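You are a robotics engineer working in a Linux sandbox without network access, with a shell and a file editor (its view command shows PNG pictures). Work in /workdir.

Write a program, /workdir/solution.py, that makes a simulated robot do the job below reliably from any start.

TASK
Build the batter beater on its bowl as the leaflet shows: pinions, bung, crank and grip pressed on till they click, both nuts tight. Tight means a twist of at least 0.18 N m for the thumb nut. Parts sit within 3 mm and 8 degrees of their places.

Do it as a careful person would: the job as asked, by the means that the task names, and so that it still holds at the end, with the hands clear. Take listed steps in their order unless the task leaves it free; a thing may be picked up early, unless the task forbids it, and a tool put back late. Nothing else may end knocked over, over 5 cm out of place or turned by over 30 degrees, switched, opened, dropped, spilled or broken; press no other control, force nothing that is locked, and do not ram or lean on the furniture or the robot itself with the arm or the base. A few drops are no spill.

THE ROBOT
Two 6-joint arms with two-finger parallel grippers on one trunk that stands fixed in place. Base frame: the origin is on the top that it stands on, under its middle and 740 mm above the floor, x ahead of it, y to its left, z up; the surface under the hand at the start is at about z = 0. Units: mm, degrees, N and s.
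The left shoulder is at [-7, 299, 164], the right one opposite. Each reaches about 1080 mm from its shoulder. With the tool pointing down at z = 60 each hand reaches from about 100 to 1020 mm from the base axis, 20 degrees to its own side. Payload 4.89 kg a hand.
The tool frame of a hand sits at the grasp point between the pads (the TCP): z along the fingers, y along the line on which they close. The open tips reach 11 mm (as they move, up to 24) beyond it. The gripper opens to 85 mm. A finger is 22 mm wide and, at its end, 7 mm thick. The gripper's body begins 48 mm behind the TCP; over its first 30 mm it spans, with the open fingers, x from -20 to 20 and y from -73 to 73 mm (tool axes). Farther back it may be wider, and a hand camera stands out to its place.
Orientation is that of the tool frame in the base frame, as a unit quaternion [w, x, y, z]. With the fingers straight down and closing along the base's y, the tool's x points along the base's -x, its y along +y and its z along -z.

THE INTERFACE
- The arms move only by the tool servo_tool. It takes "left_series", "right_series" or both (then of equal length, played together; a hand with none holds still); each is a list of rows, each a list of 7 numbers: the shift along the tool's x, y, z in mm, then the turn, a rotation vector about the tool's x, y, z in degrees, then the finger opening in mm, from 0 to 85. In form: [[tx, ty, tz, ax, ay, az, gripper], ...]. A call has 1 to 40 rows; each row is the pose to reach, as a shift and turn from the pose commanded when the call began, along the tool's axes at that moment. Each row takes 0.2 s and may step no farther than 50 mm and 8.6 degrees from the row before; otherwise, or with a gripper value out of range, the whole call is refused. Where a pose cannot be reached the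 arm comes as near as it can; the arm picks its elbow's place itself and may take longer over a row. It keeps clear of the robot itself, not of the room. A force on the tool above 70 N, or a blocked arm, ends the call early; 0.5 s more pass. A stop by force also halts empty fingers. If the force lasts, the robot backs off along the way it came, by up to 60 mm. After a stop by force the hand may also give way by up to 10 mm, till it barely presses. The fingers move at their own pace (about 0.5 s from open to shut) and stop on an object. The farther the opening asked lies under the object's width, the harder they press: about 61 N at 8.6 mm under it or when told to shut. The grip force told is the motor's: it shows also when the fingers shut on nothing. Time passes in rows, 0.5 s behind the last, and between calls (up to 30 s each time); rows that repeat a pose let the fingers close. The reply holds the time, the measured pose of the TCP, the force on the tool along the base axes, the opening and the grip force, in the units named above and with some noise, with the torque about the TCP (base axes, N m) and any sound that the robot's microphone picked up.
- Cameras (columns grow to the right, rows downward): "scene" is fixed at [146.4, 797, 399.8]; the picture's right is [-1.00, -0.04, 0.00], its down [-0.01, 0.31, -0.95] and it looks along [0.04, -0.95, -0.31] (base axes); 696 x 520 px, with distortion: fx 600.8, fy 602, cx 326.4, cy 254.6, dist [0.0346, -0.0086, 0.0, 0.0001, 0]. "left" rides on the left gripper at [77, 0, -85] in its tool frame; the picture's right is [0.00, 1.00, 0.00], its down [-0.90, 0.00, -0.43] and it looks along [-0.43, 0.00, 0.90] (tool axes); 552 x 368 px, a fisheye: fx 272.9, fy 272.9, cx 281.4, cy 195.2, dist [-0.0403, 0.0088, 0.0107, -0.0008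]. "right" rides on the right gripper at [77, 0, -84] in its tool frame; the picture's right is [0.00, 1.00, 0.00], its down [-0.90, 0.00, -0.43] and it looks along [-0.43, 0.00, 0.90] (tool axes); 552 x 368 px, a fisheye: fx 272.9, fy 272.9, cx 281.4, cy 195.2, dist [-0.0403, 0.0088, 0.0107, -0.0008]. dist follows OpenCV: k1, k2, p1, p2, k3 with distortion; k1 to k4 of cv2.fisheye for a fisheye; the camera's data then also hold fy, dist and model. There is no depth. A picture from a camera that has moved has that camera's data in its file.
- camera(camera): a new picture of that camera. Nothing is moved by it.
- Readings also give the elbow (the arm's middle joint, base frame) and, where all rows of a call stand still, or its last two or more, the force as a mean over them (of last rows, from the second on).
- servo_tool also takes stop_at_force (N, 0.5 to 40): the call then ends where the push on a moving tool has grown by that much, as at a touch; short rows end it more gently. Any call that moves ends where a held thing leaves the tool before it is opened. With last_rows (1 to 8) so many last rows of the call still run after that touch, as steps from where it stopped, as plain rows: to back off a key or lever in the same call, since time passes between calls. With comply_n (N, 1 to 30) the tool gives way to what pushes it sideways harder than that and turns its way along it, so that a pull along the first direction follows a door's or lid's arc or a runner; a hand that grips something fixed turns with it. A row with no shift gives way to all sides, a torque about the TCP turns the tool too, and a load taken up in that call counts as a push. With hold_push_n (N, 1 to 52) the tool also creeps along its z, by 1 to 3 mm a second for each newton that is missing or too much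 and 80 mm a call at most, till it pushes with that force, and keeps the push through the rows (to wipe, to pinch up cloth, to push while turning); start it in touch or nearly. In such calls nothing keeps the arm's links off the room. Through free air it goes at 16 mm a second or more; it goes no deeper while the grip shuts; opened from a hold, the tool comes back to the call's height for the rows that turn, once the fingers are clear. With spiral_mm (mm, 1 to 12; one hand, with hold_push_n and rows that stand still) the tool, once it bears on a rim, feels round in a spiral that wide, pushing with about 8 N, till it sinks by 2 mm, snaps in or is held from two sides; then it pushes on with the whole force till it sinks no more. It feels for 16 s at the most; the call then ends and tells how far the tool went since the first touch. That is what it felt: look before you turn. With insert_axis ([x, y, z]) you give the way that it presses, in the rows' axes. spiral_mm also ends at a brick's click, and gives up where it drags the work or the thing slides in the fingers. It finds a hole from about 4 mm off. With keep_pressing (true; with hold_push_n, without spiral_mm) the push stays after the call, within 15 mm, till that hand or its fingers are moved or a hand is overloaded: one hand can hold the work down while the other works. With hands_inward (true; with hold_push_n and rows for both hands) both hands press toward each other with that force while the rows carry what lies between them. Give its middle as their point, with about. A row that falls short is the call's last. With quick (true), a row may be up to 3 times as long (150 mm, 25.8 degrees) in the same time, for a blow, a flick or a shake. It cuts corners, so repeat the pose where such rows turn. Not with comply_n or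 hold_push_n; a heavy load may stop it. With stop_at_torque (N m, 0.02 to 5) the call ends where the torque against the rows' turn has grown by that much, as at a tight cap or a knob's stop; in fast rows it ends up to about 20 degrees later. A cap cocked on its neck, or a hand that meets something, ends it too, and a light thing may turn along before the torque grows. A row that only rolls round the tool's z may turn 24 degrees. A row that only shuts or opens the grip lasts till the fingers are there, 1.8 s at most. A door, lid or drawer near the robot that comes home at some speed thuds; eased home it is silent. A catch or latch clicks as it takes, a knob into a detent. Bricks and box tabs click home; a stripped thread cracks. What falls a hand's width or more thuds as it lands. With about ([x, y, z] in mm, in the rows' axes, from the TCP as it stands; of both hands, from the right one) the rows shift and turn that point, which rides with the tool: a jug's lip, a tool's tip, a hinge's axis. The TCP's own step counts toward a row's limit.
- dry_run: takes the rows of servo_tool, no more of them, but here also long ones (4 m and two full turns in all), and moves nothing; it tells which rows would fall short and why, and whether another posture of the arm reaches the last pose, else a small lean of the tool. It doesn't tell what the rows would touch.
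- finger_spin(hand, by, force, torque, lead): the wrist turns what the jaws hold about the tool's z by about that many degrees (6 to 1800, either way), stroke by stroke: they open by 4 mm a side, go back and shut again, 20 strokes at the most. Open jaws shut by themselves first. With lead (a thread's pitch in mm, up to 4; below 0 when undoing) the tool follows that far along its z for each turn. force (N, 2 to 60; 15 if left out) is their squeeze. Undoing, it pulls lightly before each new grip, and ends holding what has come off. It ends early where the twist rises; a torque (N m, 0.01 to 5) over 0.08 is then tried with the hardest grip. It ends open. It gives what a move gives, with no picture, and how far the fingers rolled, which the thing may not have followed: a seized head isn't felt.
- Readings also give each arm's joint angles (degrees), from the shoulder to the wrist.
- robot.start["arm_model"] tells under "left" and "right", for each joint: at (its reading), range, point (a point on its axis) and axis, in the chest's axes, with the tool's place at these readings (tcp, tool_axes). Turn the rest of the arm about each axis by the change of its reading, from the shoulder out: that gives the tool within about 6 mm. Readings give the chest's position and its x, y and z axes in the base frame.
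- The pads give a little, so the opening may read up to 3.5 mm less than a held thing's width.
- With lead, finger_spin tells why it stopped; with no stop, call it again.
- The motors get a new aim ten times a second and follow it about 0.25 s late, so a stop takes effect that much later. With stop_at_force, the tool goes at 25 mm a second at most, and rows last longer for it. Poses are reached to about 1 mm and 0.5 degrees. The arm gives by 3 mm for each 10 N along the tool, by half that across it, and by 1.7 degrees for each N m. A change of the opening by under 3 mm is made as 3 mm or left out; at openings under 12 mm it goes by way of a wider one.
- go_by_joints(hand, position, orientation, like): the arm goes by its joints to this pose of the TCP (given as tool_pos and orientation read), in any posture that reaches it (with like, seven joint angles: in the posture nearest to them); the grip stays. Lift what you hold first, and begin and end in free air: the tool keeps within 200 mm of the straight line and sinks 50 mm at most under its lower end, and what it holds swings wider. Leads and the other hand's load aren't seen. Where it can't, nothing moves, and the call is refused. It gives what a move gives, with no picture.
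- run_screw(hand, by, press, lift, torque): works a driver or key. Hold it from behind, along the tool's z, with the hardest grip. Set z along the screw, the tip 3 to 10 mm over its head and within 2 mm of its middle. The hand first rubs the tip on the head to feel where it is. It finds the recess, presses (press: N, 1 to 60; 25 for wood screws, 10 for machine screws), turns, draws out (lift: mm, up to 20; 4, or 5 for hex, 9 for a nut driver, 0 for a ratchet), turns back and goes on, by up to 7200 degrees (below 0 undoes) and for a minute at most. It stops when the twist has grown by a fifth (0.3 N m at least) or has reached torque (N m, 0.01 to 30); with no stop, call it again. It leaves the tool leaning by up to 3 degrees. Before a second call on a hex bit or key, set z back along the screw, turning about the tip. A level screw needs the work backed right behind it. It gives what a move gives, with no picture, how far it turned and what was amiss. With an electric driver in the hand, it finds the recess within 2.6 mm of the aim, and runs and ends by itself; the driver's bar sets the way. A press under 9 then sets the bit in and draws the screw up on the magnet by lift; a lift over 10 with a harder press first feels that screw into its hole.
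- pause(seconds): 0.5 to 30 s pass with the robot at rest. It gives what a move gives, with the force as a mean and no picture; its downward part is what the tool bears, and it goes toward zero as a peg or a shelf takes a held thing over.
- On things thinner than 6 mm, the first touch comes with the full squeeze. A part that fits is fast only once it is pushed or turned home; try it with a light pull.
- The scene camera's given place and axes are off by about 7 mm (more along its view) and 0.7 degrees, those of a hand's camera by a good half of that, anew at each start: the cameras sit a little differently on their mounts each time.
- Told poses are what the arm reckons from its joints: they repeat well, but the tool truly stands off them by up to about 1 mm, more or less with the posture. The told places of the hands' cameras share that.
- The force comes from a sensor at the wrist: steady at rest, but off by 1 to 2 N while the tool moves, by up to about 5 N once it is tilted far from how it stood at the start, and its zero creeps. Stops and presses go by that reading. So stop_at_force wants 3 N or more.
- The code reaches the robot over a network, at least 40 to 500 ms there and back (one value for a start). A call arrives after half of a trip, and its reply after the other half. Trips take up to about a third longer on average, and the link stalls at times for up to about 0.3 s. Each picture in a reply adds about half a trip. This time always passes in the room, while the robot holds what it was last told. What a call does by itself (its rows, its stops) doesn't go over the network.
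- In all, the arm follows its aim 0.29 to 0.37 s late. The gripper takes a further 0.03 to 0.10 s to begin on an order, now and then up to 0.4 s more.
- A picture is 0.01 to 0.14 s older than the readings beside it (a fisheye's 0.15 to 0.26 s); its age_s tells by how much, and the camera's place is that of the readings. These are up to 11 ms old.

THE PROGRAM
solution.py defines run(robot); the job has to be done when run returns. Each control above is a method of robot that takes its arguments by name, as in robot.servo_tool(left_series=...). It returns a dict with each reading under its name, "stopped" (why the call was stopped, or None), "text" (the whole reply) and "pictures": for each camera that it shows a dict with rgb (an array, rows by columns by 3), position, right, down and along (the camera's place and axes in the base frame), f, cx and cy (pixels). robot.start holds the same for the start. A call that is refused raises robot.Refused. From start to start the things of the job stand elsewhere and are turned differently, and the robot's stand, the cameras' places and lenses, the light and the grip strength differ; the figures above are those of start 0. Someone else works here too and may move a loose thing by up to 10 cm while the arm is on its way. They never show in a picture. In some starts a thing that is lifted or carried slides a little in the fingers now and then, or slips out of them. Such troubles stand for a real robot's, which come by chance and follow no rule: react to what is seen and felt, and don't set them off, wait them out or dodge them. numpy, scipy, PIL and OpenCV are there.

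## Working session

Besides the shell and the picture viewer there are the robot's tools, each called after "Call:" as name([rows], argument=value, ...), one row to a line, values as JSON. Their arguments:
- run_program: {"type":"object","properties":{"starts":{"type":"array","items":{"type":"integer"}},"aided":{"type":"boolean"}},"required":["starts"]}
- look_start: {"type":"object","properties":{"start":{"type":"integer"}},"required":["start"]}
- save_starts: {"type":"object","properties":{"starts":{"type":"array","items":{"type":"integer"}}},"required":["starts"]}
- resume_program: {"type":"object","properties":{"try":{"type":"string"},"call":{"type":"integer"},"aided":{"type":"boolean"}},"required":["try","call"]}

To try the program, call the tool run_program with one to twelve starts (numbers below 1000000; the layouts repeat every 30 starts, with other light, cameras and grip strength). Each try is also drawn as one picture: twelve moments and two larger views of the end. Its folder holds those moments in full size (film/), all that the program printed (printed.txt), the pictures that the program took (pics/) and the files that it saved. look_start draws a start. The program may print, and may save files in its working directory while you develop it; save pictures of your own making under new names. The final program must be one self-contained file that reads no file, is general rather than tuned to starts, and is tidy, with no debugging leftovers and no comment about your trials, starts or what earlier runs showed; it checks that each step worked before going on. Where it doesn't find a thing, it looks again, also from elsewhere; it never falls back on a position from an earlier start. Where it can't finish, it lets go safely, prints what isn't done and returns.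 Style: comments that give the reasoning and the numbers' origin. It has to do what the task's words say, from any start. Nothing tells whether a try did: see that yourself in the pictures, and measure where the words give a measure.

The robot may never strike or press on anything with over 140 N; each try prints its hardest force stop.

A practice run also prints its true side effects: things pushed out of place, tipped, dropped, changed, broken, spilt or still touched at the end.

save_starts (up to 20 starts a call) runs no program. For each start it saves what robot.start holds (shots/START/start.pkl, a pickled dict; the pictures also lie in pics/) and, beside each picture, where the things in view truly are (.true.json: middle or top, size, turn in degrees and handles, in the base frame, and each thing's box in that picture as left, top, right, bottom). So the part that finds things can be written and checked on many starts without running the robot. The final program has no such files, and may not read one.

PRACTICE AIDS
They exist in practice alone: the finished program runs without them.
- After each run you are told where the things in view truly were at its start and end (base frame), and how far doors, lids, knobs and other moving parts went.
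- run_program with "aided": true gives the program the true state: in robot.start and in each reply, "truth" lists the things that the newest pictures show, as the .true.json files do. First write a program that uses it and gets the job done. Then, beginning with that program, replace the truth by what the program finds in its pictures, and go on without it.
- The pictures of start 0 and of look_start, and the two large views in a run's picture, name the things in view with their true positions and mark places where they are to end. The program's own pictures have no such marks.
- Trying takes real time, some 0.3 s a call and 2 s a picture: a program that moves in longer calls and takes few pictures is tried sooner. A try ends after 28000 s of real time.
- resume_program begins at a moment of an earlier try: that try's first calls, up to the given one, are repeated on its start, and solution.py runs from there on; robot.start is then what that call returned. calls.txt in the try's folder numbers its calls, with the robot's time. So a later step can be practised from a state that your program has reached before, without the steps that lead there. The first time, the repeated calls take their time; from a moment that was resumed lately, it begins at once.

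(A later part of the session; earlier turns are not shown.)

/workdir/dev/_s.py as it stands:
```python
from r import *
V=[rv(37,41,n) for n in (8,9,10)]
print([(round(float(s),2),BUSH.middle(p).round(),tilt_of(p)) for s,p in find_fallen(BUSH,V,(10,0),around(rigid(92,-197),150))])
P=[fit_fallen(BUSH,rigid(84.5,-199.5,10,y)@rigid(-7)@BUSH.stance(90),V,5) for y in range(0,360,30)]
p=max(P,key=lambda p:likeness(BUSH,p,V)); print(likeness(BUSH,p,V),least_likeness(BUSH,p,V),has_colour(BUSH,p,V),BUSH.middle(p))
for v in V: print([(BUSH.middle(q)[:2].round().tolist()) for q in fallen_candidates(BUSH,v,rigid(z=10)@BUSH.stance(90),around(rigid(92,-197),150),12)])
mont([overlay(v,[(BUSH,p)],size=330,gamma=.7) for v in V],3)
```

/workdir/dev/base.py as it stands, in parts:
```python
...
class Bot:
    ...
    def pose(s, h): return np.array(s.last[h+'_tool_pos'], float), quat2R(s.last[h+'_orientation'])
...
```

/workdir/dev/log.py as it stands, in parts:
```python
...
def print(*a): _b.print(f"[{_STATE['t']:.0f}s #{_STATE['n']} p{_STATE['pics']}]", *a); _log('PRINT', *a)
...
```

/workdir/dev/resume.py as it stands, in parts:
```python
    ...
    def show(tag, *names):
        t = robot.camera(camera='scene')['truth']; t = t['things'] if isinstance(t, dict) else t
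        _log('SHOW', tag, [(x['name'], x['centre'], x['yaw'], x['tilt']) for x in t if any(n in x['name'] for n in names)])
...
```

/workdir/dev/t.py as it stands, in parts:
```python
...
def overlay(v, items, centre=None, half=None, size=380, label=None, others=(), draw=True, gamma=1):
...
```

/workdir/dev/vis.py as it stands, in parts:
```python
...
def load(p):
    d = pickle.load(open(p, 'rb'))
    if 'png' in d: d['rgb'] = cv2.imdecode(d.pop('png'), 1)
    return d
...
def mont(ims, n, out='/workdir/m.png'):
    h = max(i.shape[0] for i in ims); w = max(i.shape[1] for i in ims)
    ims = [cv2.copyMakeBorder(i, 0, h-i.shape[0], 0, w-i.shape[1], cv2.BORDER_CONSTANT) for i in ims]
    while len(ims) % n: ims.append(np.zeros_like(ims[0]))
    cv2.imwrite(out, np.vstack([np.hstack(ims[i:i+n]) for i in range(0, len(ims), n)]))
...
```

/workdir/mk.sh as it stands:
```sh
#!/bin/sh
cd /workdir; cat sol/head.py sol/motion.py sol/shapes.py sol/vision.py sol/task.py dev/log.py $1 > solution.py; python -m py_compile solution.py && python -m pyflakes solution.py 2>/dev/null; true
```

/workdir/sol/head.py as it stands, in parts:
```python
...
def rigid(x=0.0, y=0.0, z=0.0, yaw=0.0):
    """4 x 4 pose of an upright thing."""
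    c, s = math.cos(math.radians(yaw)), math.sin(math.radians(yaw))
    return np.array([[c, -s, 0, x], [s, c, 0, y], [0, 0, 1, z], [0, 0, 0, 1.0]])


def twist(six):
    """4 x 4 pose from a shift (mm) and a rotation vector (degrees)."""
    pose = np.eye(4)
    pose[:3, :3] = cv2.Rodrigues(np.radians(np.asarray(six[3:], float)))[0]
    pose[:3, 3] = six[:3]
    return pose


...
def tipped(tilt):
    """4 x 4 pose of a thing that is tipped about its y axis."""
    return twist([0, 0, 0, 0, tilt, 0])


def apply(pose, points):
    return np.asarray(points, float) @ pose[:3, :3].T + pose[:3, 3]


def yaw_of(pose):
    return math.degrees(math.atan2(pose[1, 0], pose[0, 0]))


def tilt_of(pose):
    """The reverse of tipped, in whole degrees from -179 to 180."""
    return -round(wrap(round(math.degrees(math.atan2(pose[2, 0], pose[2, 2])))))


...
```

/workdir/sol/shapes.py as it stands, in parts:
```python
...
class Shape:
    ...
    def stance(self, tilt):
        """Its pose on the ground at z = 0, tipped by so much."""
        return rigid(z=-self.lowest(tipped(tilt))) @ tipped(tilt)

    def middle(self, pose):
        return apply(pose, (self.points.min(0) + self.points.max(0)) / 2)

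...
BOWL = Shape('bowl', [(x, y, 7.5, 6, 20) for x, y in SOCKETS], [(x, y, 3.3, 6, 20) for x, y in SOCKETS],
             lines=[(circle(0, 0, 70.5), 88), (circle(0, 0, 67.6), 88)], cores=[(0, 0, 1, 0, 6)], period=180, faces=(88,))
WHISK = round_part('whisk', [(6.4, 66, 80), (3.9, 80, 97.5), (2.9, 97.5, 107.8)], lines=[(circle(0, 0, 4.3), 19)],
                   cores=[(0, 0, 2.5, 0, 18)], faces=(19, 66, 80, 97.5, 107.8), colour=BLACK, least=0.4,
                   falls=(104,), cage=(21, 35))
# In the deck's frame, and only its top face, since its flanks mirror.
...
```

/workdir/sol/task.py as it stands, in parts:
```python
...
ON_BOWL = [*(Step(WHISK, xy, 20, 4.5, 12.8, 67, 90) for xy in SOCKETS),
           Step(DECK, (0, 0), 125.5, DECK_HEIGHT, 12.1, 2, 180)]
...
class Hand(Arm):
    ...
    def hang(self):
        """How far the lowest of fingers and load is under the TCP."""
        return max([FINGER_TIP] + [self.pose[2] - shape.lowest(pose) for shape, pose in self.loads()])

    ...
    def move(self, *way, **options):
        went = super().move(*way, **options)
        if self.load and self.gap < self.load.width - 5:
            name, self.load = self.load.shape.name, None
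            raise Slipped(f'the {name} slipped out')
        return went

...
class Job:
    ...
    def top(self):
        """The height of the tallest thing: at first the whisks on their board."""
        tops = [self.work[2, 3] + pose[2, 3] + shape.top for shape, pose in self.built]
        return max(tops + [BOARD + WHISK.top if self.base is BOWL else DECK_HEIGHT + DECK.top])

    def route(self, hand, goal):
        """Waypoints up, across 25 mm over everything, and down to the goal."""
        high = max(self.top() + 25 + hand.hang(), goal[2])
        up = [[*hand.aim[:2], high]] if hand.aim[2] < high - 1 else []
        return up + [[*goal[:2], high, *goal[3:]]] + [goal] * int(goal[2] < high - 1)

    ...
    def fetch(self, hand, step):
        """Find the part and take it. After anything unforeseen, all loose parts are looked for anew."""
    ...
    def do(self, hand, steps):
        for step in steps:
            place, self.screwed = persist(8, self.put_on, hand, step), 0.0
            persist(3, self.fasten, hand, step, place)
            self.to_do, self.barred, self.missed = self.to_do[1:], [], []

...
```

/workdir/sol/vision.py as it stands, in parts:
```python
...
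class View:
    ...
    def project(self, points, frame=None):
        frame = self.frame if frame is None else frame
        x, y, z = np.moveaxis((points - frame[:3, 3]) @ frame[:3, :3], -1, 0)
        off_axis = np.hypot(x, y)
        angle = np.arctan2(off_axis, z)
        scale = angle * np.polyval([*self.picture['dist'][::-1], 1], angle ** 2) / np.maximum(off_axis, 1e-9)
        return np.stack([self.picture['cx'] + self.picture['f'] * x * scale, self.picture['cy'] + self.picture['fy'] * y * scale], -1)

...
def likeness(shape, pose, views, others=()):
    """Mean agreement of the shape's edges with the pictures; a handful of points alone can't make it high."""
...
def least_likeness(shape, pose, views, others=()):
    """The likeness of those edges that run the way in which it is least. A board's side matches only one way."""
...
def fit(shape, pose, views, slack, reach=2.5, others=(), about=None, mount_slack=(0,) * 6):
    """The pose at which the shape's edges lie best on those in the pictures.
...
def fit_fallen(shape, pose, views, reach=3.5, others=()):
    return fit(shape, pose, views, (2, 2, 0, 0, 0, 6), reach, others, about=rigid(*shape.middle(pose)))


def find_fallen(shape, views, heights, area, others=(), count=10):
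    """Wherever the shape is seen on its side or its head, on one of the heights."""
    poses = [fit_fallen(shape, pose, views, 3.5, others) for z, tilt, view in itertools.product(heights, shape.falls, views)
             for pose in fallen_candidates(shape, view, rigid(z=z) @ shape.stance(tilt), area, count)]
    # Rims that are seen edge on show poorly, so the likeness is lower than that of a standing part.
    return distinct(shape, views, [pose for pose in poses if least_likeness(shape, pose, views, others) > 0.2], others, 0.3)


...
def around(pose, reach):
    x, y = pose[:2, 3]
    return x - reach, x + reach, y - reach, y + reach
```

```bash
cd /workdir && grep -E 'SHOW|survey|PRINT|====|-- |grasp' runs/038_start41/log.txt | cut -c1-250; grep -c 'no way' runs/038_start41/log.txt; grep 'dry' runs/038_start41/log.txt | sort | uniq -c
```

```text
* survey deck [51.3, 200.9, 23.3] -1 t0 | whisk [190.9, 153.8, 10.0] 0 t0 | whisk [192.4, 243.8, 10.0] 0 t0
-- take
* grasp [90. -0.] at [191. 154. 101.]
SHOW after drop [('whisking bowl', [167.0, -14.0, 44.0], -94.0, 0), ('wire whisk head', [193.0, 244.0, 64.0], -91.0, 0), ('wire whisk head', [111.0, 60.0, 18.0], -58.0, 107)]
==== whisk (0, 34) t=81 #16
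* survey deck [51.3, 201.3, 23.3] -1 t0 | whisk [192.5, 243.9, 10.0] 0 t0 | whisk [160.1, 78.6, 28.9] 20 t104
-- take
* grasp [90. -0.] at [193. 244. 101.]
-- approach
-- insert
==== whisk (0, -34) t=146 #39
-- rescue
PRINT Trying again: the hand found no way to the whisk.
==== whisk (0, -34) t=148 #42
* survey deck [51.2, 201.2, 23.3] -1 t0 | whisk [159.1, 80.3, 28.9] 22 t104
-- rescue
PRINT Trying again: the hand found no way to the whisk.
==== whisk (0, -34) t=186 #51
* survey deck [50.9, 201.2, 23.3] -1 t0 | whisk [158.8, 80.5, 28.9] 22 t104
-- rescue
PRINT Trying again: the hand found no way to the whisk.
==== whisk (0, -34) t=223 #60
* survey deck [50.9, 201.2, 23.3] -1 t0
* survey deck [51.1, 200.8, 23.3] -1 t0
* survey 
* survey deck [51.0, 201.4, 23.3] -1 t0
* survey deck [51.1, 200.5, 23.3] -1 t0
* survey 
SHOW end [('whisking bowl', [167.0, -14.0, 44.0], -94.0, 0), ('wire whisk head', [170.0, 20.0, 59.0], -95.0, 0), ('wire whisk head', [111.0, 60.0, 18.0], -58.0, 107)]
57
      2   dry  4: the arm would meet the robot's body; short by 22.0 mm and 28.0 deg
      2   dry  4: the arm would meet the robot's body; short by 28.0 mm and 26.0 deg
      2   dry  4: the arm would meet the robot's body; short by 29.0 mm and 26.0 deg
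      2   dry every row is in reach
```

View /workdir/runs/038_start41/film.png

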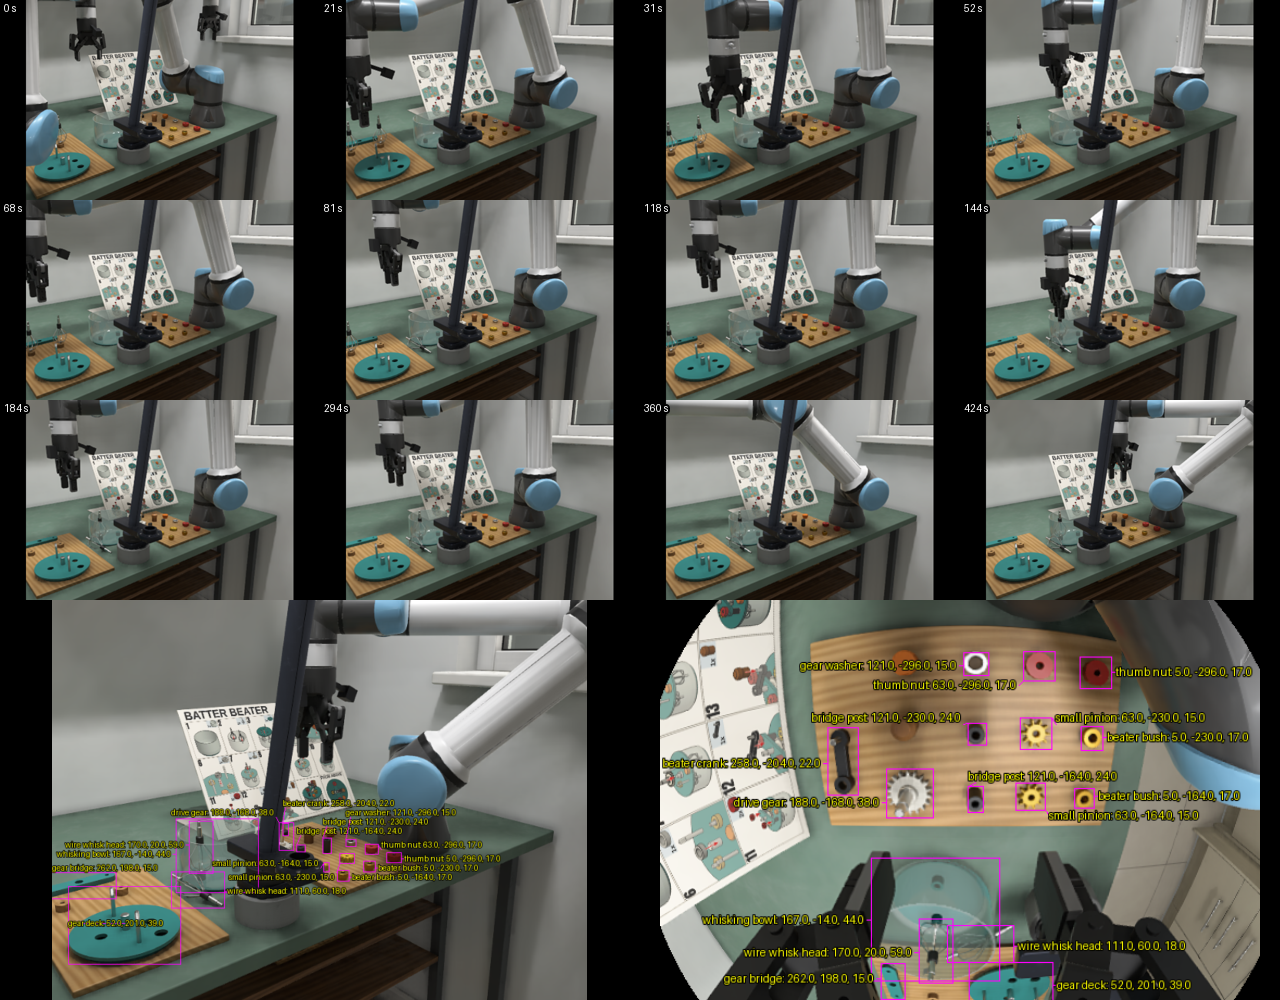

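```bash
cd /workdir && cat p.sh && sed -n 1,80p dev/h.py 2>/dev/null | head -80; ls dev
```

```text
#!/bin/bash
# run a python snippet from stdin with the dev helpers loaded
cd /workdir/dev && (echo "from r import *"; cat) > /workdir/dev/_s.py && python _s.py
_s.py
a1.py
a2.py
a3.py
aid.py
base.py
base2.py
cal0r.pkl
cal20l.pkl
cal20r.pkl
cal_005r.json
cal_006_start11.json
cal_007_start14.json
dg.sh
e1.py
e2.py
e3.py
e4.py
ed.py
g1.py
g2.py
g3.py
geo.py
knock.txt
lg.sh
log.py
m.py
meas.py
r.py
resume.py
s1.py
show.py
sum.py
t.py
t1.py
t2.py
t3.py
t4.py
t5.py
t6.py
t7.py
t8.py
t9.py
tips.py
v1.py
vis.py
x.py
x1.py
x2.py
x3.py
```

```bash
cd /workdir && cat dev/r.py; ls runs/038_start41/*.pkl | wc -l
```

```text
"""views of a logged run"""
from t import *
import t as _t
exec(open('/workdir/sol/task.py').read(), _t._m.__dict__)
globals().update({k: v for k, v in _t._m.__dict__.items() if not k.startswith('__')})
SH = {s.name: s for s in (BOWL, WHISK, DECK, BUSH, BUNG, WASHER, GEAR, PINION, POST, BRIDGE, NUT, CRANK, GRIP)}
def rv(run, start, n):
    d = pic(run, start, n); v = view(d, d['mount']); v.d = d
    v.load = (SH[d['load']], v.tool @ d['held']) if d['load'] else None
    v.built = [(SH[k], p) for k, p in d['built']]; v.work = d['work']
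    v.model = joined(DECK, v.built) if d['base'] == 'deck' else BOWL
    return v
def tip(v, half=45, size=380, items=(), label=None, gamma=0.8, dz=24):
    return overlay(v, list(items), centre=v.project(apply(v.tool, [0, 0, dz])), half=half, size=size, label=label, gamma=gamma)
def mk(v):
    j=Job.__new__(Job); j.base=DECK if v.d['base']=='deck' else BOWL; j.work=v.work; j.built=v.built
    h=Hand.__new__(Hand); h.frame=v.tool; h.pose=tool_pose(v.tool,-135); h.load=None
    if v.load:
        h.load=next(s for s in ON_BOWL+ON_DECK if s.shape is v.load[0]); h.held=v.d['held']
    return j,h
37
```

```bash
cd /workdir && ./p.sh <<'E'
vs=[rv(38,41,n) for n in (13,14,15)]
ims=[]
for tilt,cage in ((104,(21,35)),(107,(25.2,35))):
    W=replace(WHISK,falls=(tilt,),cage=cage)
    f=find_fallen(W,vs,(0,),around(rigid(111,60),60),[(BOWL,vs[0].work)])
    print(tilt,[(round(s,2),six(p),W.middle(p).round(1),round(least_likeness(W,p,vs),2)) for s,p in f])
    if f:
        for v in vs: ims.append(overlay(v,[(W,f[0][1])],centre=v.project(W.middle(f[0][1])),half=70,size=380,gamma=0.8))
mont(ims,3)
E
```

```text
104 [(np.float32(0.44), array([ 159.13,   80.3 ,   28.89,  129.84,   24.97, -101.44]), array([102. ,  57.5,  13.5]), np.float64(0.25))]
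107 [(np.float32(0.43), array([158.54,  80.77,  34.33, 132.34,  26.25, -97.92]), array([102.5,  57.6,  15.8]), np.float64(0.26))]
```

View /workdir/m.png

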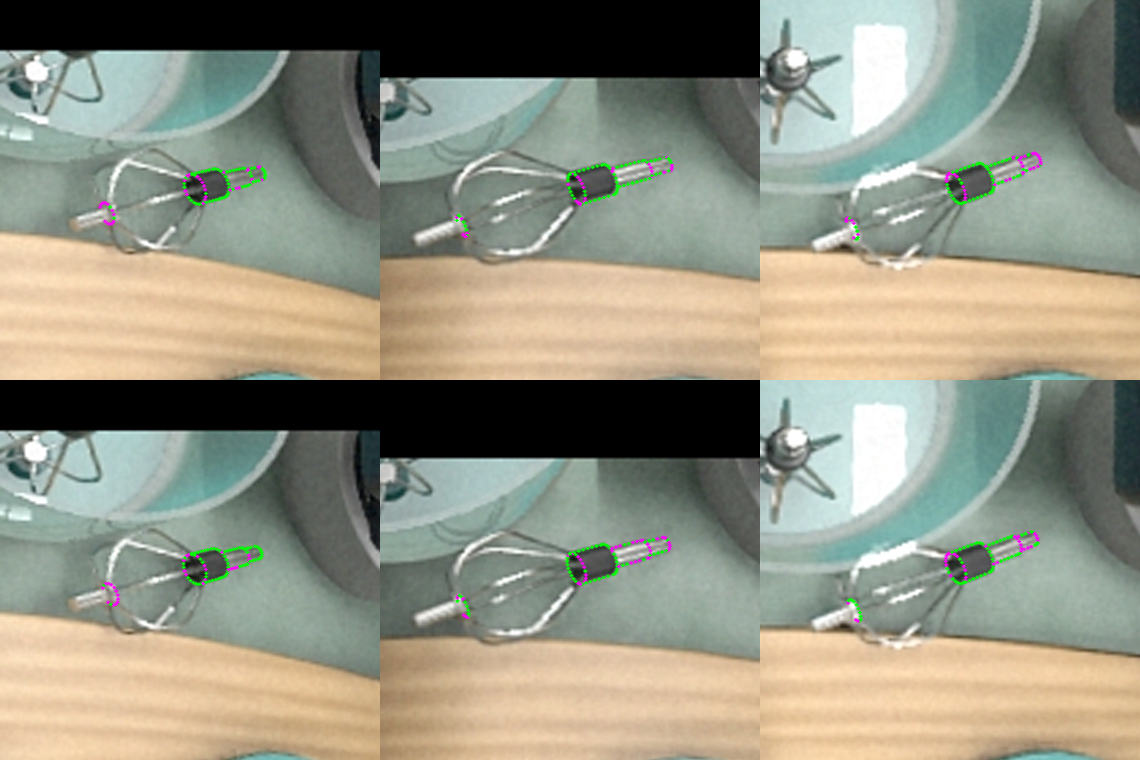

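```bash
cd /workdir && sed -i 's/falls=(104,), cage=(21, 35))/falls=(107,), cage=(25, 35))/' sol/shapes.py && (cat dev/knock.txt; cat <<'E'
step = ON_BOWL[0]
job.fetch(right, step)
x, y = right.aim[:2]
right.move(*job.route(right, [x + 15, y - 40, job.top()+25+right.hang(), *right.aim[3:]]))
right.load = None; right.move(40, rest=5)
job.fell[WHISK] = right.pose[:2]; job.loose = []
show('after drop', 'whisk')
try:
    job.do(right, ON_BOWL[:2])
finally:
    show('end', 'whisk')
E
) | python dev/resume.py 31 41 10
```

```text
picture was call 30
```

Call:
resume_program(try="031_start41", call=28, aided=true)

```text
start 41: the program ran to its end; ended at 514 s after 209 calls; force stops 0; side effects: none; picture: runs/039_start41/film.png
truly, at the start (base frame, mm): whisking bowl middle [139.0, -16.0, 44.0], turned -92.0 degrees; wire whisk head middle [193.0, 244.0, 64.0], turned -91.0 degrees; wire whisk head middle [191.0, 154.0, 64.0], turned -91.0 degrees; gear deck middle [52.0, 201.0, 39.0], turned -91.0 degrees; beater bush middle [5.0, -164.0, 17.0], turned -90.0 degrees; bridge post middle [121.0, -164.0, 24.0], turned -90.0 degrees; beater bush middle [5.0, -230.0, 17.0], turned -90.0 degrees; bridge post middle [121.0, -230.0, 24.0], turned -90.0 degrees; gear washer middle [121.0, -296.0, 15.0], turned -90.0 degrees; drive gear middle [188.0, -168.0, 38.0], turned -90.0 degrees; gear bridge middle [262.0, 198.0, 15.0], turned -1.0 degrees; small pinion middle [63.0, -164.0, 15.0], turned -90.0 degrees; thumb nut middle [5.0, -296.0, 17.0], turned -90.0 degrees; small pinion middle [63.0, -230.0, 15.0], turned -90.0 degrees; thumb nut middle [63.0, -296.0, 17.0], turned -90.0 degrees; beater crank middle [258.0, -204.0, 22.0], turned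 -90.0 degrees
truly, at the end (base frame, mm): whisking bowl middle [167.0, -14.0, 44.0], turned -94.0 degrees; wire whisk head middle [169.0, 20.0, 59.0], turned -95.0 degrees; wire whisk head middle [163.0, 193.0, 26.0], turned 35.0 degrees; gear deck middle [52.0, 201.0, 39.0], turned -91.0 degrees; beater bush middle [5.0, -164.0, 17.0], turned -90.0 degrees; bridge post middle [121.0, -164.0, 24.0], turned -90.0 degrees; beater bush middle [5.0, -230.0, 17.0], turned -90.0 degrees; bridge post middle [121.0, -230.0, 24.0], turned -90.0 degrees; gear washer middle [121.0, -296.0, 15.0], turned -90.0 degrees; drive gear middle [188.0, -168.0, 38.0], turned -90.0 degrees; gear bridge middle [262.0, 197.0, 15.0], turned -1.0 degrees; small pinion middle [63.0, -164.0, 15.0], turned -90.0 degrees; thumb nut middle [5.0, -296.0, 17.0], turned -90.0 degrees; small pinion middle [63.0, -230.0, 15.0], turned -90.0 degrees; thumb nut middle [63.0, -296.0, 17.0], turned -90.0 degrees; beater crank middle [258.0, -204.0, 22.0], turned -90.0 degrees
[248s #103 p19] Trying again: the hand found no way to the whisk.
[286s #118 p22] Trying again: the hand found no way to the whisk.
[322s #133 p25] Trying again: the hand found no way to the whisk.
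[358s #148 p28] Trying again: the hand found no way to the whisk.
[397s #163 p31] Trying again: the hand found no way to the whisk.
[436s #178 p34] Trying again: the hand found no way to the whisk.
[475s #193 p37] Trying again: the hand found no way to the whisk.
Traceback (most recent call last):
  File "solution.py", line 1513, in run
    try: _resumed(_Spy(robot))
         ~~~~~~~~^^^^^^^^^^^^^
  File "solution.py", line 1507, in _resumed
    job.do(right, ON_BOWL[:2])
    ~~~~~~^^^^^^^^^^^^^^^^^^^^
  File "solution.py", line 1328, in do
    place, self.screwed = persist(8, self.put_on, hand, step), 0.0
                          ~~~~~~~^^^^^^^^^^^^^^^^^^^^^^^^^^^^
  File "solution.py", line 685, in persist
    raise Trouble(setback) from None
<run_path>.Trouble: the hand found no way to the whisk
```

```bash
cd /workdir && grep -E 'SHOW|survey|PRINT|====|-- |grasp' runs/039_start41/log.txt | cut -c1-250; grep -c 'no way' runs/039_start41/log.txt; grep 'dry' runs/039_start41/log.txt | sort | uniq -c
```

```text
* survey deck [51.4, 201.0, 23.3] -1 t0 | whisk [191.1, 154.0, 10.0] 0 t0 | whisk [192.6, 243.9, 10.0] 0 t0
-- take
* grasp [90. -0.] at [191. 154. 101.]
SHOW after drop [('whisking bowl', [167.0, -14.0, 44.0], -94.0, 0), ('wire whisk head', [193.0, 244.0, 64.0], -91.0, 0), ('wire whisk head', [289.0, 121.0, 23.0], -79.0, 113)]
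==== whisk (0, 34) t=81 #16
* survey deck [51.1, 201.3, 23.3] -1 t0 | whisk [192.5, 244.0, 10.0] 0 t0 | whisk [238.2, 108.8, 34.3] -167 t107
-- take
* grasp [90. -0.] at [193. 244. 101.]
-- approach
-- insert
==== whisk (0, -34) t=146 #39
-- rescue
* grasp [13.5 -0. ] at [309. 126.  26.]
* grasp [ 13.5 -15. ] at [312. 126.  28.]
* grasp [193.5 -15. ] at [307. 125.  28.]
* grasp [193.5 -30. ] at [305. 125.  28.]
* grasp [ 13.5 -57. ] at [327. 130.  24.]
* grasp [120.  50.] at [199. 140. 101.]
-- set_down
* survey deck [51.0, 201.1, 23.3] -1 t0 | whisk [192.8, 151.1, 44.3] -55 t107
-- rescue
* grasp [125.2 -15. ] at [149. 213.  38.]
* grasp [125.2  -0. ] at [151. 211.  36.]
* grasp [-54.8  -0. ] at [151. 211.  36.]
* grasp [125.2 -15. ] at [149. 213.  38.]
* grasp [-54.8 -15. ] at [152. 209.  38.]
* grasp [125.2 -30. ] at [148. 214.  38.]
* grasp [-54.8 -30. ] at [153. 207.  38.]
PRINT Trying again: the hand found no way to the whisk.
==== whisk (0, -34) t=248 #103
* survey deck [51.0, 201.0, 23.3] -1 t0 | whisk [192.9, 151.3, 44.3] -55 t107
-- rescue
* grasp [125.3 -15. ] at [149. 213.  38.]
* grasp [125.3  -0. ] at [151. 211.  36.]
* grasp [-54.7  -0. ] at [151. 211.  36.]
* grasp [125.3 -15. ] at [149. 213.  38.]
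* grasp [-54.7 -15. ] at [152. 209.  38.]
* grasp [125.3 -30. ] at [148. 214.  38.]
* grasp [-54.7 -30. ] at [153. 207.  38.]
PRINT Trying again: the hand found no way to the whisk.
==== whisk (0, -34) t=286 #118
* survey deck [51.0, 201.1, 23.3] -1 t0 | whisk [192.7, 151.0, 44.3] -55 t107
-- rescue
* grasp [125. -15.] at [149. 213.  38.]
* grasp [125.  -0.] at [151. 211.  36.]
* grasp [-55.  -0.] at [151. 211.  36.]
* grasp [125. -15.] at [149. 213.  38.]
* grasp [-55. -15.] at [152. 209.  38.]
* grasp [125. -30.] at [148. 214.  38.]
* grasp [-55. -30.] at [153. 207.  38.]
PRINT Trying again: the hand found no way to the whisk.
==== whisk (0, -34) t=322 #133
* survey deck [50.9, 201.0, 23.3] -1 t0 | whisk [194.9, 152.8, 44.3] -53 t107
-- rescue
* grasp [127.3 -15. ] at [149. 213.  38.]
* grasp [127.3  -0. ] at [151. 211.  36.]
* grasp [-52.7  -0. ] at [151. 211.  36.]
* grasp [127.3 -15. ] at [149. 213.  38.]
* grasp [-52.7 -15. ] at [152. 209.  38.]
* grasp [127.3 -30. ] at [148. 214.  38.]
* grasp [-52.7 -30. ] at [153. 207.  38.]
PRINT Trying again: the hand found no way to the whisk.
==== whisk (0, -34) t=358 #148
* survey deck [51.2, 201.1, 23.3] -1 t0 | whisk [192.8, 151.0, 44.3] -55 t107
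-- rescue
* grasp [125. -15.] at [150. 213.  38.]
* grasp [125.  -0.] at [151. 211.  36.]
* grasp [-55.  -0.] at [151. 211.  36.]
* grasp [125. -15.] at [150. 213.  38.]
* grasp [-55. -15.] at [152. 209.  38.]
* grasp [125. -30.] at [148. 214.  38.]
* grasp [-55. -30.] at [154. 207.  38.]
PRINT Trying again: the hand found no way to the whisk.
==== whisk (0, -34) t=397 #163
* survey deck [51.1, 201.2, 23.3] -1 t0 | whisk [192.6, 151.1, 44.3] -55 t107
-- rescue
* grasp [124.9 -15. ] at [149. 213.  38.]
* grasp [124.9  -0. ] at [151. 211.  36.]
* grasp [-55.1  -0. ] at [151. 211.  36.]
* grasp [124.9 -15. ] at [149. 213.  38.]
* grasp [-55.1 -15. ] at [152. 209.  38.]
* grasp [124.9 -30. ] at [148. 215.  38.]
* grasp [-55.1 -30. ] at [153. 207.  38.]
PRINT Trying again: the hand found no way to the whisk.
==== whisk (0, -34) t=436 #178
* survey deck [51.1, 201.1, 23.3] -1 t0 | whisk [195.3, 152.8, 44.3] -53 t107
-- rescue
* grasp [127.4 -15. ] at [149. 213.  38.]
* grasp [127.4  -0. ] at [151. 211.  36.]
* grasp [-52.6  -0. ] at [151. 211.  36.]
* grasp [127.4 -15. ] at [149. 213.  38.]
* grasp [-52.6 -15. ] at [152. 209.  38.]
* grasp [127.4 -30. ] at [148. 214.  38.]
* grasp [-52.6 -30. ] at [154. 207.  38.]
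PRINT Trying again: the hand found no way to the whisk.
==== whisk (0, -34) t=475 #193
* survey deck [51.1, 201.1, 23.3] -1 t0 | whisk [192.7, 151.2, 44.3] -55 t107
-- rescue
* grasp [125.1 -15. ] at [149. 213.  38.]
* grasp [125.1  -0. ] at [151. 211.  36.]
* grasp [-54.9  -0. ] at [151. 211.  36.]
* grasp [125.1 -15. ] at [149. 213.  38.]
* grasp [-54.9 -15. ] at [152. 209.  38.]
* grasp [125.1 -30. ] at [148. 214.  38.]
* grasp [-54.9 -30. ] at [153. 207.  38.]
SHOW end [('whisking bowl', [167.0, -14.0, 44.0], -94.0, 0), ('wire whisk head', [169.0, 20.0, 59.0], -95.0, 0), ('wire whisk head', [163.0, 193.0, 26.0], 35.0, 105)]
162
      1   dry  17: the arm would meet the robot's body; short by 6.0 mm and 0.0 degr
      1   dry  17: the arm would meet the robot's body; short by 8.0 mm and 0.0 degr
      1   dry  9: the arm would meet the other arm; short by 10.0 mm and 0.0 degrees
      4   dry  9: the arm would meet the other arm; short by 8.0 mm and 0.0 degrees;
      1   dry  9: the arm would meet the other arm; short by 9.0 mm and 0.0 degrees;
     64   dry every row is in reach
```

```bash
cd /workdir && awk '/-- rescue/{f=1} f{print} /survey/&&f{exit}' runs/039_start41/log.txt | grep -v -E 'no way|dry' | cut -c1-200 | head -60; ./p.sh <<'E'
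ims=[]
for n in (13,14,15):
    v=rv(39,41,n)
    print(n,[(t['centre'],t['yaw'],t['tilt']) for t in v.d['truth'] if 'wire' in t['name']], v.load and WHISK.middle(v.load[1]).round(1), v.load and six(v.load[1]))
    ims.append(overlay(v,[v.load] if v.load else [],centre=v.project(apply(v.tool,[0,0,24])),half=130,size=420,gamma=0.8))
mont(ims,3)
E
```

```text
-- rescue
* grasp [13.5 -0. ] at [309. 126.  26.]
* grasp [ 13.5 -15. ] at [312. 126.  28.]
* grasp [193.5 -15. ] at [307. 125.  28.]
* grasp [193.5 -30. ] at [305. 125.  28.]
* grasp [ 13.5 -57. ] at [327. 130.  24.]
* grasp [120.  50.] at [199. 140. 101.]
  r 151s #46 [327.9, 130.8, 93.9, 13.7, -57.1, 0.1] err [0.4, 0.6, 0.1, 0.2, -0.1, 0.1] F [3.1, -1.3, 1.7] Mz -0.18 gap 29.2 0.1 {'opening': np.float64(28.77)}  
  pic p013 #47
  r 155s #48 [326.9, 129.1, 23.8, 10.7, -57.1, 0.2] err [0.6, 0.4, 0.0, 0.1, -0.1, 0.2] F [3.1, -2.4, 0.8] Mz -0.3 gap 29.2 0.1 {'stop_at_force': 5}  
  pic p014 #49
  r 157s #50 [327.0, 129.1, 23.9, 10.7, -57.0, 0.2] err [] F [3.1, -2.3, 1.4] Mz -0.3 gap 12.9 49.4   
  r 159s #51 [326.1, 128.6, 166.9, 10.7, -57.0, 0.2] err [-0.4, -0.2, 0.1] F [3.0, -2.2, 0.8] Mz -0.31 gap 12.9 49.9   
-- set_down
  r 164s #52 [199.0, 139.4, 126.1, 119.9, 50.1, -0.1] err [-0.1, 0.1, -0.1, -0.3, 0.1, 0.0] F [1.7, -1.9, 3.9] Mz 0.07 gap 12.9 49.6   
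  r 166s #53 [199.0, 139.5, 126.3, 120.0, 50.1, -0.1] err [] F [1.9, -1.6, 3.7] Mz 0.1 gap 12.9 49.8   
  pic p015 #54
* held [59.03, -0.32, -71.35, 0.01, 50.02, 179.89] like 0.48
  r 167s #55 [199.4, 140.2, 123.3, 119.9, 50.1, -0.1] err [-0.2, 0.3, 0.3, -0.3, 0.1, 0.0] F [1.6, -1.8, 4.4] Mz 0.06 gap 12.9 49.7 {'stop_at_force': 5}  
  r 168s #56 [199.4, 140.1, 123.4, 120.0, 50.1, -0.1] err [-0.2, 0.2, 0.4, -0.1, 0.3, 0.0] F [1.8, -1.6, 4.0] Mz 0.1 gap 12.9 49.7   
  lined [ 11.66 168.99] miss [-0.25  0.2 ] z 31.8
  r 170s #57 [199.5, 140.3, 113.0, 120.0, 50.2, -0.1] err [-0.1, 0.4, 15.5] F [2.1, -0.8, 4.5] Mz 0.12 gap 12.9 50.1 {'stop_at_force': 4} {'stopped in row 8': 'force'} STOP
  r 171s #58 [199.4, 140.4, 114.9, 119.9, 50.1, -0.1] err [0.1, 0.1, -0.2, -0.3, 0.1, 0.0] F [1.8, -2.0, 3.5] Mz 0.06 gap 12.9 49.4 {'stop_at_force': 5}  
  r 172s #59 [199.4, 140.4, 114.8, 120.0, 50.1, -0.1] err [0.1, 0.1, -0.3, -0.0, 0.2, -0.2] F [2.0, -1.7, 3.6] Mz 0.1 gap 12.9 50.1   
  lined [ 11.35 169.27] miss [0.03 0.2 ] z 23.9
  r 174s #60 [199.3, 140.6, 112.9, 120.1, 50.3, -0.3] err [0.0, 0.3, 14.7] F [1.8, -1.2, 4.4] Mz 0.07 gap 12.9 49.8 {'stop_at_force': 4} {'stopped in row 4': 'force'} STOP
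  r 175s #61 [198.6, 139.6, 114.9, 119.9, 50.1, -0.1] err [-1.0, 0.2, -0.1, -0.3, 0.1, 0.0] F [1.9, -1.7, 3.6] Mz 0.1 gap 12.9 50.4 {'stop_at_force': 5}  
  r 176s #62 [199.7, 139.0, 115.1, 120.2, 49.6, -0.4] err [0.3, -0.4, 0.1, -0.5, 0.1, 0.4] F [1.3, -1.6, 2.9] Mz 0.04 gap 12.9 49.3   
  lined [ 11.71 168.4 ] miss [ 0.79 -0.7 ] z 23.8
  r 177s #63 [199.5, 138.8, 113.0, 120.1, 49.7, -0.3] err [0.1, -0.6, 15.0] F [2.1, -1.4, 4.5] Mz 0.1 gap 12.9 49.4 {'stop_at_force': 4} {'stopped in row 3': 'force'} STOP
  r 178s #64 [200.4, 140.5, 114.5, 120.5, 50.1, -0.1] err [0.4, 0.0, -0.4, 0.3, 0.1, 0.0] F [2.1, -1.8, 3.7] Mz 0.09 gap 12.9 50.0 {'stop_at_force': 5}  
  lined [ 12.1  169.56] miss [0.18 0.07] z 23.8
  r 180s #65 [200.5, 140.8, 112.9, 120.5, 50.1, -0.1] err [0.5, 0.3, 14.6] F [2.1, -1.2, 4.6] Mz 0.12 gap 12.9 49.9 {'stop_at_force': 4} {'stopped in row 4': 'force'} STOP
  r 180s #66 [198.2, 139.5, 114.7, 120.5, 50.1, -0.1] err [-0.5, -0.4, -0.2, 0.3, 0.1, 0.0] F [2.5, -1.2, 3.5] Mz 0.15 gap 12.9 50.0 {'stop_at_force': 5}  
  r 182s #67 [198.2, 139.5, 114.6, 121.2, 49.8, -1.2] err [-0.5, -0.4, -0.3, 0.5, -0.2, -0.3] F [2.4, -1.3, 3.1] Mz 0.14 gap 12.9 49.5   
  lined [ 10.83 168.84] miss [ 0.56 -0.11] z 23.8
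  r 183s #68 [198.1, 140.0, 112.9, 121.3, 49.9, -1.2] err [-0.6, 0.1, 14.6] F [2.5, -1.8, 4.2] Mz 0.14 gap 12.9 49.7 {'stop_at_force': 4} {'stopped in row 4': 'force'} STOP
  r 184s #69 [199.9, 139.9, 114.8, 120.1, 50.3, -0.3] err [-0.4, 0.5, -0.1, -0.1, 0.3, -0.1] F [1.8, -1.7, 3.4] Mz 0.08 gap 12.9 49.6 {'stop_at_force': 5}  
  r 185s #70 [200.4, 139.3, 114.6, 119.7, 49.4, 0.1] err [0.1, -0.1, -0.3, -0.4, 0.0, 0.2] F [2.2, -1.3, 3.3] Mz 0.12 gap 12.9 49.6   
  lined [ 12.45 168.48] miss [ 0.46 -1.02] z 23.7
  r 186s #71 [200.5, 139.3, 112.3, 119.7, 49.4, 0.1] err [0.2, -0.1, 13.9] F [2.0, -1.7, 3.4] Mz 0.09 gap 12.9 49.9 {'stop_at_force': 4} {'stopped in row 4': 'force'} STOP
  r 187s #72 [198.8, 141.0, 114.0, 119.9, 50.1, -0.1] err [-0.6, 0.0, -0.1, -0.3, 0.1, 0.0] F [1.9, -2.2, 3.9] Mz 0.07 gap 12.9 50.2 {'stop_at_force': 5}  
  r 188s #73 [198.8, 141.1, 114.2, 120.3, 49.6, -0.6] err [-0.6, 0.1, 0.1, -0.2, -0.2, -0.1] F [2.1, -1.1, 3.6] Mz 0.13 gap 12.9 49.5   
  lined [ 11.39 169.98] miss [ 0.3  -0.18] z 23.0
  r 190s #74 [198.8, 141.2, 112.7, 120.3, 49.6, -0.6] err [-0.6, 0.2, 14.7] F [1.7, -1.8, 4.4] Mz 0.06 gap 12.9 49.6 {'stop_at_force': 4} {'stopped in row 3': 'force'} STOP
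  r 191s #75 [199.1, 139.7, 114.7, 120.0, 50.2, -0.3] err [0.1, 0.7, 0.1, -0.2, 0.1, -0.1] F [1.7, -2.1, 3.6] Mz 0.05 gap 12.9 49.5 {'stop_at_force': 5}  
  r 192s #76 [199.0, 139.9, 114.7, 119.6, 49.4, 0.3] err [0.0, 0.9, 0.1, -0.0, -0.2, -0.2] F [1.5, -0.9, 3.4] Mz 0.1 gap 12.9 49.5   
  lined [ 11.15 168.  ] miss [ 0.24 -0.2 ] z 23.4
  r 193s #77 [199.0, 139.4, 112.9, 119.6, 49.4, 0.3] err [0.0, 0.3, 14.9] F [2.1, -1.0, 3.3] Mz 0.14 gap 12.9 49.2 {'stop_at_force': 4} {'stopped in row 4': 'force'} STOP
  r 194s #78 [200.8, 140.5, 114.3, 119.9, 50.1, -0.1] err [0.1, 0.2, -0.4, -0.3, 0.1, 0.0] F [2.4, -1.1, 3.3] Mz 0.18 gap 12.9 50.1 {'stop_at_force': 5}  
  r 195s #79 [200.6, 140.5, 114.2, 119.9, 50.1, -0.1] err [-0.1, 0.2, -0.5, -0.1, 0.3, -0.3] F [2.3, -1.2, 3.4] Mz 0.16 gap 12.9 49.7   
  lined [ 12.77 169.39] miss [-0.13  0.37] z 23.6
  r 196s #80 [200.4, 140.8, 112.7, 120.0, 50.1, -0.4] err [-0.3, 0.5, 14.2] F [2.6, -0.7, 4.9] Mz 0.2 gap 12.9 49.6 {'stop_at_force': 4} {'stopped in row 3': 'force'} STOP
  r 198s #81 [198.8, 140.5, 114.7, 120.0, 50.0, -0.2] err [0.4, -0.0, -0.0, -0.2, -0.0, -0.1] F [2.0, -1.2, 3.2] Mz 0.13 gap 12.9 49.7 {'stop_at_force': 5}  
  r 198s #82 [199.0, 140.7, 114.8, 120.0, 49.9, 0.4] err [0.6, 0.2, 0.1, 0.2, -0.2, 0.1] F [2.0, -1.7, 3.3] Mz 0.11 gap 12.9 50.0   
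  lined [ 10.49 169.47] miss [ 0.11 -0.31] z 23.6
  r 200s #83 [198.6, 140.1, 112.7, 119.9, 49.9, 0.5] err [0.2, -0.4, 14.8] F [1.5, -1.7, 3.5] Mz 0.06 gap 12.9 50.1 {'stop_at_force': 4} {'stopped in row 3': 'force'} STOP
  r 201s #84 [200.1, 139.2, 114.3, 120.6, 50.1, -0.3] err [0.1, 0.5, -0.4, 0.4, 0.0, -0.2] F [2.2, -1.8, 3.1] Mz 0.11 gap 12.9 50.0 {'stop_at_force': 5}  
  r 202s #85 [200.0, 139.3, 114.4, 119.9, 49.8, 0.6] err [-0.0, 0.6, -0.3, 0.1, 0.1, 0.3] F [1.8, -1.6, 3.2] Mz 0.08 gap 12.9 49.8   
  lined [ 12.22 167.78] miss [-0.59 -0.1 ] z 23.5
13 [([169.0, 20.0, 59.0], -95.0, 0), ([289.0, 121.0, 23.0], -79.0, 113)] None None
14 [([169.0, 20.0, 59.0], -95.0, 0), ([289.0, 121.0, 23.0], -79.0, 113)] None None
15 [([169.0, 20.0, 59.0], -95.0, 0), ([193.0, 150.0, 89.0], 30.0, 6)] [190.9 154.6  98.4] [190.82 154.58  34.97   0.09   0.02 119.87]
```

View /workdir/m.png

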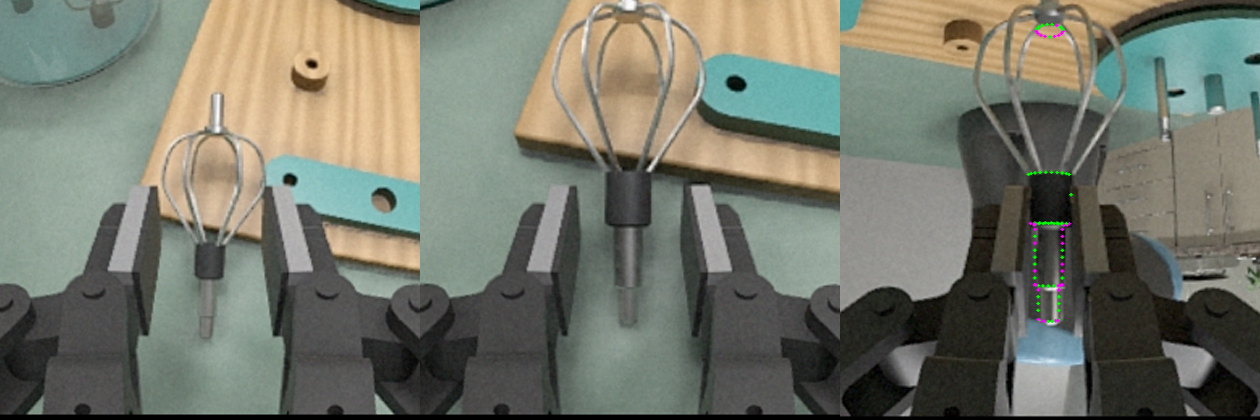

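```bash
cd /workdir && ./p.sh <<'E'
v=rv(39,41,15); start=v.load[1]; pads=v.tool@rigid(z=20)
T=np.array([193,150,89])
for sw in range(-12,13,2):
    best=max(((likeness(WHISK,p,[v]),a,d,p) for a in range(-3,4) for d in range(-3,4) for p in [pads@twist([a,0,d,0,sw,0])@np.linalg.inv(pads)@start]),key=lambda t:t[0])
    print(sw,round(best[0],2),best[1:3],apply(best[3],[0,0,54]).round(1),best[3][:3,3].round(1))
vs=[rv(39,41,n) for n in (13,14)]
W=replace(WHISK,drums=WHISK.drums+[(0,0,2.9,0,16.5)])
for S in (WHISK,W):
  p0=rigid(238.2,108.8,0,-167+180)@S.stance(107)
  p=fit_fallen(S,p0,vs[:1],5); p=fit_fallen(S,p,vs)
  print('plain',apply(p,[0,0,54]).round(1),tilt_of(p),round(likeness(S,p,vs),2))
  about=rigid(*apply(p,[0,0,90]),yaw_of(p)+180)
  for t in range(-12,13,3):
    q=about@tipped(t)@np.linalg.inv(about)@p
    q=fit(S,q,vs,(2,2,2,0,2,3),3.5,about=about)
    print(t,apply(q,[0,0,54]).round(1),tilt_of(q),round(likeness(S,q,vs),2))
E
```

```text
-12 0.41 (0, -1) [188.7 158.3  90.5] [183.1 168.   37.7]
-10 0.39 (0, -1) [189.2 157.6  90.3] [184.4 165.7  37.1]
-8 0.39 (-2, 2) [187.8 159.9  89.7] [184.  166.5  36.2]
-6 0.39 (-2, 2) [188.2 159.2  89.5] [185.3 164.1  35.8]
-4 0.4 (-3, 3) [187.9 159.7  89.5] [186.  163.   35.7]
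-2 0.4 (0, -1) [190.8 154.6  89.7] [189.8 156.3  35.7]
0 0.4 (-1, 1) [190.2 155.8  89.1] [190.1 155.8  35.1]
2 0.42 (0, -2) [192.1 152.5  90.2] [192.9 150.9  36.2]
4 0.37 (1, -3) [193.2 150.5  90.1] [195.  147.3  36.2]
6 0.44 (1, -3) [193.6 149.8  90.1] [196.4 144.9  36.4]
8 0.39 (1, -3) [194.1 149.   90.1] [197.7 142.6  36.6]
10 0.36 (-2, 3) [191.2 154.   88.6] [195.8 145.9  35.5]
12 0.33 (0, -1) [193.8 149.4  89.8] [199.4 139.7  37. ]
plain [287.1 121.2  18.5] 107 0.46
-12 [286.9 121.3  15.7] 99 0.35
-9 [287.5 121.3  19.7] 105 0.46
-6 [287.5 121.3  19.7] 106 0.47
-3 [287.5 121.3  19.6] 106 0.48
0 [287.4 121.3  19.6] 106 0.48
3 [287.4 121.3  19.5] 106 0.48
6 [288.6 121.4  23.8] 112 0.48
9 [288.6 121.4  23.7] 112 0.48
12 [289.6 121.7  26.7] 117 0.47
plain [287.  121.3  18.5] 107 0.4
-12 [286.3 121.3  11.7] 95 0.22
-9 [286.9 121.3  16.3] 100 0.31
-6 [287.3 121.3  18.9] 105 0.4
-3 [287.4 121.3  19.6] 106 0.41
0 [287.4 121.3  19.6] 106 0.42
3 [287.9 121.4  21.5] 109 0.43
6 [288.4 121.4  23.2] 111 0.46
9 [288.4 121.4  23.1] 111 0.46
12 [289.6 121.6  26.6] 117 0.4
```

```bash
cd /workdir && ./mk.sh && cp -r sol bak/sol_040
```

```text
(no output)
```

Call:
run_program(starts=[42,43], aided=true)

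```text
start 42: the program ran to its end; ended at 993 s after 497 calls; force stops 0; side effects: none; picture: runs/040_start42/film.png
truly, at the start (base frame, mm): whisking bowl middle [163.0, -20.0, 44.0], turned -82.0 degrees; wire whisk head middle [192.0, 245.0, 64.0], turned -90.0 degrees; wire whisk head middle [192.0, 155.0, 64.0], turned -90.0 degrees; gear deck middle [52.0, 200.0, 39.0], turned -90.0 degrees; beater bush middle [5.0, -164.0, 17.0], turned -90.0 degrees; bridge post middle [121.0, -164.0, 24.0], turned -90.0 degrees; beater bush middle [5.0, -230.0, 17.0], turned -90.0 degrees; bridge post middle [121.0, -230.0, 24.0], turned -90.0 degrees; gear washer middle [121.0, -296.0, 15.0], turned -90.0 degrees; drive gear middle [188.0, -168.0, 38.0], turned -90.0 degrees; gear bridge middle [262.0, 200.0, 15.0], turned 0.0 degrees; thumb nut middle [5.0, -296.0, 17.0], turned -90.0 degrees; small pinion middle [63.0, -230.0, 15.0], turned -90.0 degrees; thumb nut middle [63.0, -296.0, 17.0], turned -90.0 degrees; beater crank middle [258.0, -204.0, 22.0], turned -90.0 degrees; crank grip middle [185.0, -238.0, 27.0], turned -90.0 degrees
truly, at the end (base frame, mm): whisking bowl middle [166.0, -20.0, 44.0], turned -83.0 degrees; wire whisk head middle [161.0, 14.0, 59.0], turned -83.0 degrees; gear deck middle [166.0, -19.0, 109.0], turned -81.0 degrees; bridge post middle [120.0, -27.0, 106.0], turned -171.0 degrees; beater bush middle [160.0, 15.0, 95.0], turned -79.0 degrees; bridge post middle [211.0, -12.0, 106.0], turned -171.0 degrees; drive gear middle [166.0, -20.0, 130.0], turned -81.0 degrees; gear bridge middle [166.0, -19.0, 124.0], turned -81.0 degrees; small pinion middle [160.0, 15.0, 107.0], turned -84.0 degrees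; thumb nut middle [211.0, -12.0, 136.0], turned -103.0 degrees; small pinion middle [171.0, -52.0, 107.0], turned -84.0 degrees; thumb nut middle [120.0, -27.0, 136.0], turned -103.0 degrees; beater crank middle [169.0, -44.0, 157.0], turned -81.0 degrees; crank grip middle [173.0, -68.0, 170.0], turned -80.0 degrees; filler bung middle [132.0, -58.0, 96.0], turned -81.0 degrees; parts board middle [130.0, -230.0, 5.0], turned -90.0 degrees
[992s #497 p115] The batter beater is built.

start 43: the program ran to its end; ended at 883 s after 498 calls; force stops 0; side effects: none; picture: runs/040_start43/film.png
truly, at the start (base frame, mm): whisking bowl middle [146.0, -6.0, 44.0], turned -94.0 degrees; wire whisk head middle [192.0, 245.0, 64.0], turned -90.0 degrees; wire whisk head middle [192.0, 155.0, 64.0], turned -90.0 degrees; gear deck middle [52.0, 200.0, 39.0], turned -90.0 degrees; beater bush middle [5.0, -164.0, 17.0], turned -90.0 degrees; bridge post middle [121.0, -164.0, 24.0], turned -90.0 degrees; beater bush middle [5.0, -230.0, 17.0], turned -90.0 degrees; bridge post middle [121.0, -230.0, 24.0], turned -90.0 degrees; gear washer middle [121.0, -296.0, 15.0], turned -90.0 degrees; drive gear middle [188.0, -168.0, 38.0], turned -90.0 degrees; gear bridge middle [262.0, 200.0, 15.0], turned 0.0 degrees; small pinion middle [63.0, -164.0, 15.0], turned -90.0 degrees; thumb nut middle [5.0, -296.0, 17.0], turned -90.0 degrees; small pinion middle [63.0, -230.0, 15.0], turned -90.0 degrees; thumb nut middle [63.0, -296.0, 17.0], turned -90.0 degrees; beater crank middle [258.0, -204.0, 22.0], turned -90.0 degrees
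truly, at the end (base frame, mm): whisking bowl middle [170.0, -7.0, 44.0], turned -92.0 degrees; wire whisk head middle [171.0, 27.0, 59.0], turned -93.0 degrees; gear deck middle [171.0, -6.0, 109.0], turned -91.0 degrees; bridge post middle [124.0, -6.0, 106.0], turned 179.0 degrees; beater bush middle [171.0, 28.0, 95.0], turned -92.0 degrees; bridge post middle [216.0, -7.0, 106.0], turned 178.0 degrees; drive gear middle [170.0, -7.0, 130.0], turned -91.0 degrees; gear bridge middle [170.0, -6.0, 124.0], turned -91.0 degrees; small pinion middle [171.0, 28.0, 107.0], turned -93.0 degrees; thumb nut middle [217.0, -6.0, 136.0], turned -112.0 degrees; small pinion middle [170.0, -40.0, 107.0], turned -89.0 degrees; thumb nut middle [125.0, -6.0, 136.0], turned -110.0 degrees; beater crank middle [171.0, -32.0, 157.0], turned -89.0 degrees; crank grip middle [171.0, -57.0, 170.0], turned -89.0 degrees; filler bung middle [130.0, -39.0, 96.0], turned -90.0 degrees; parts board middle [130.0, -230.0, 5.0], turned -90.0 degrees
[883s #498 p117] The batter beater is built.
```

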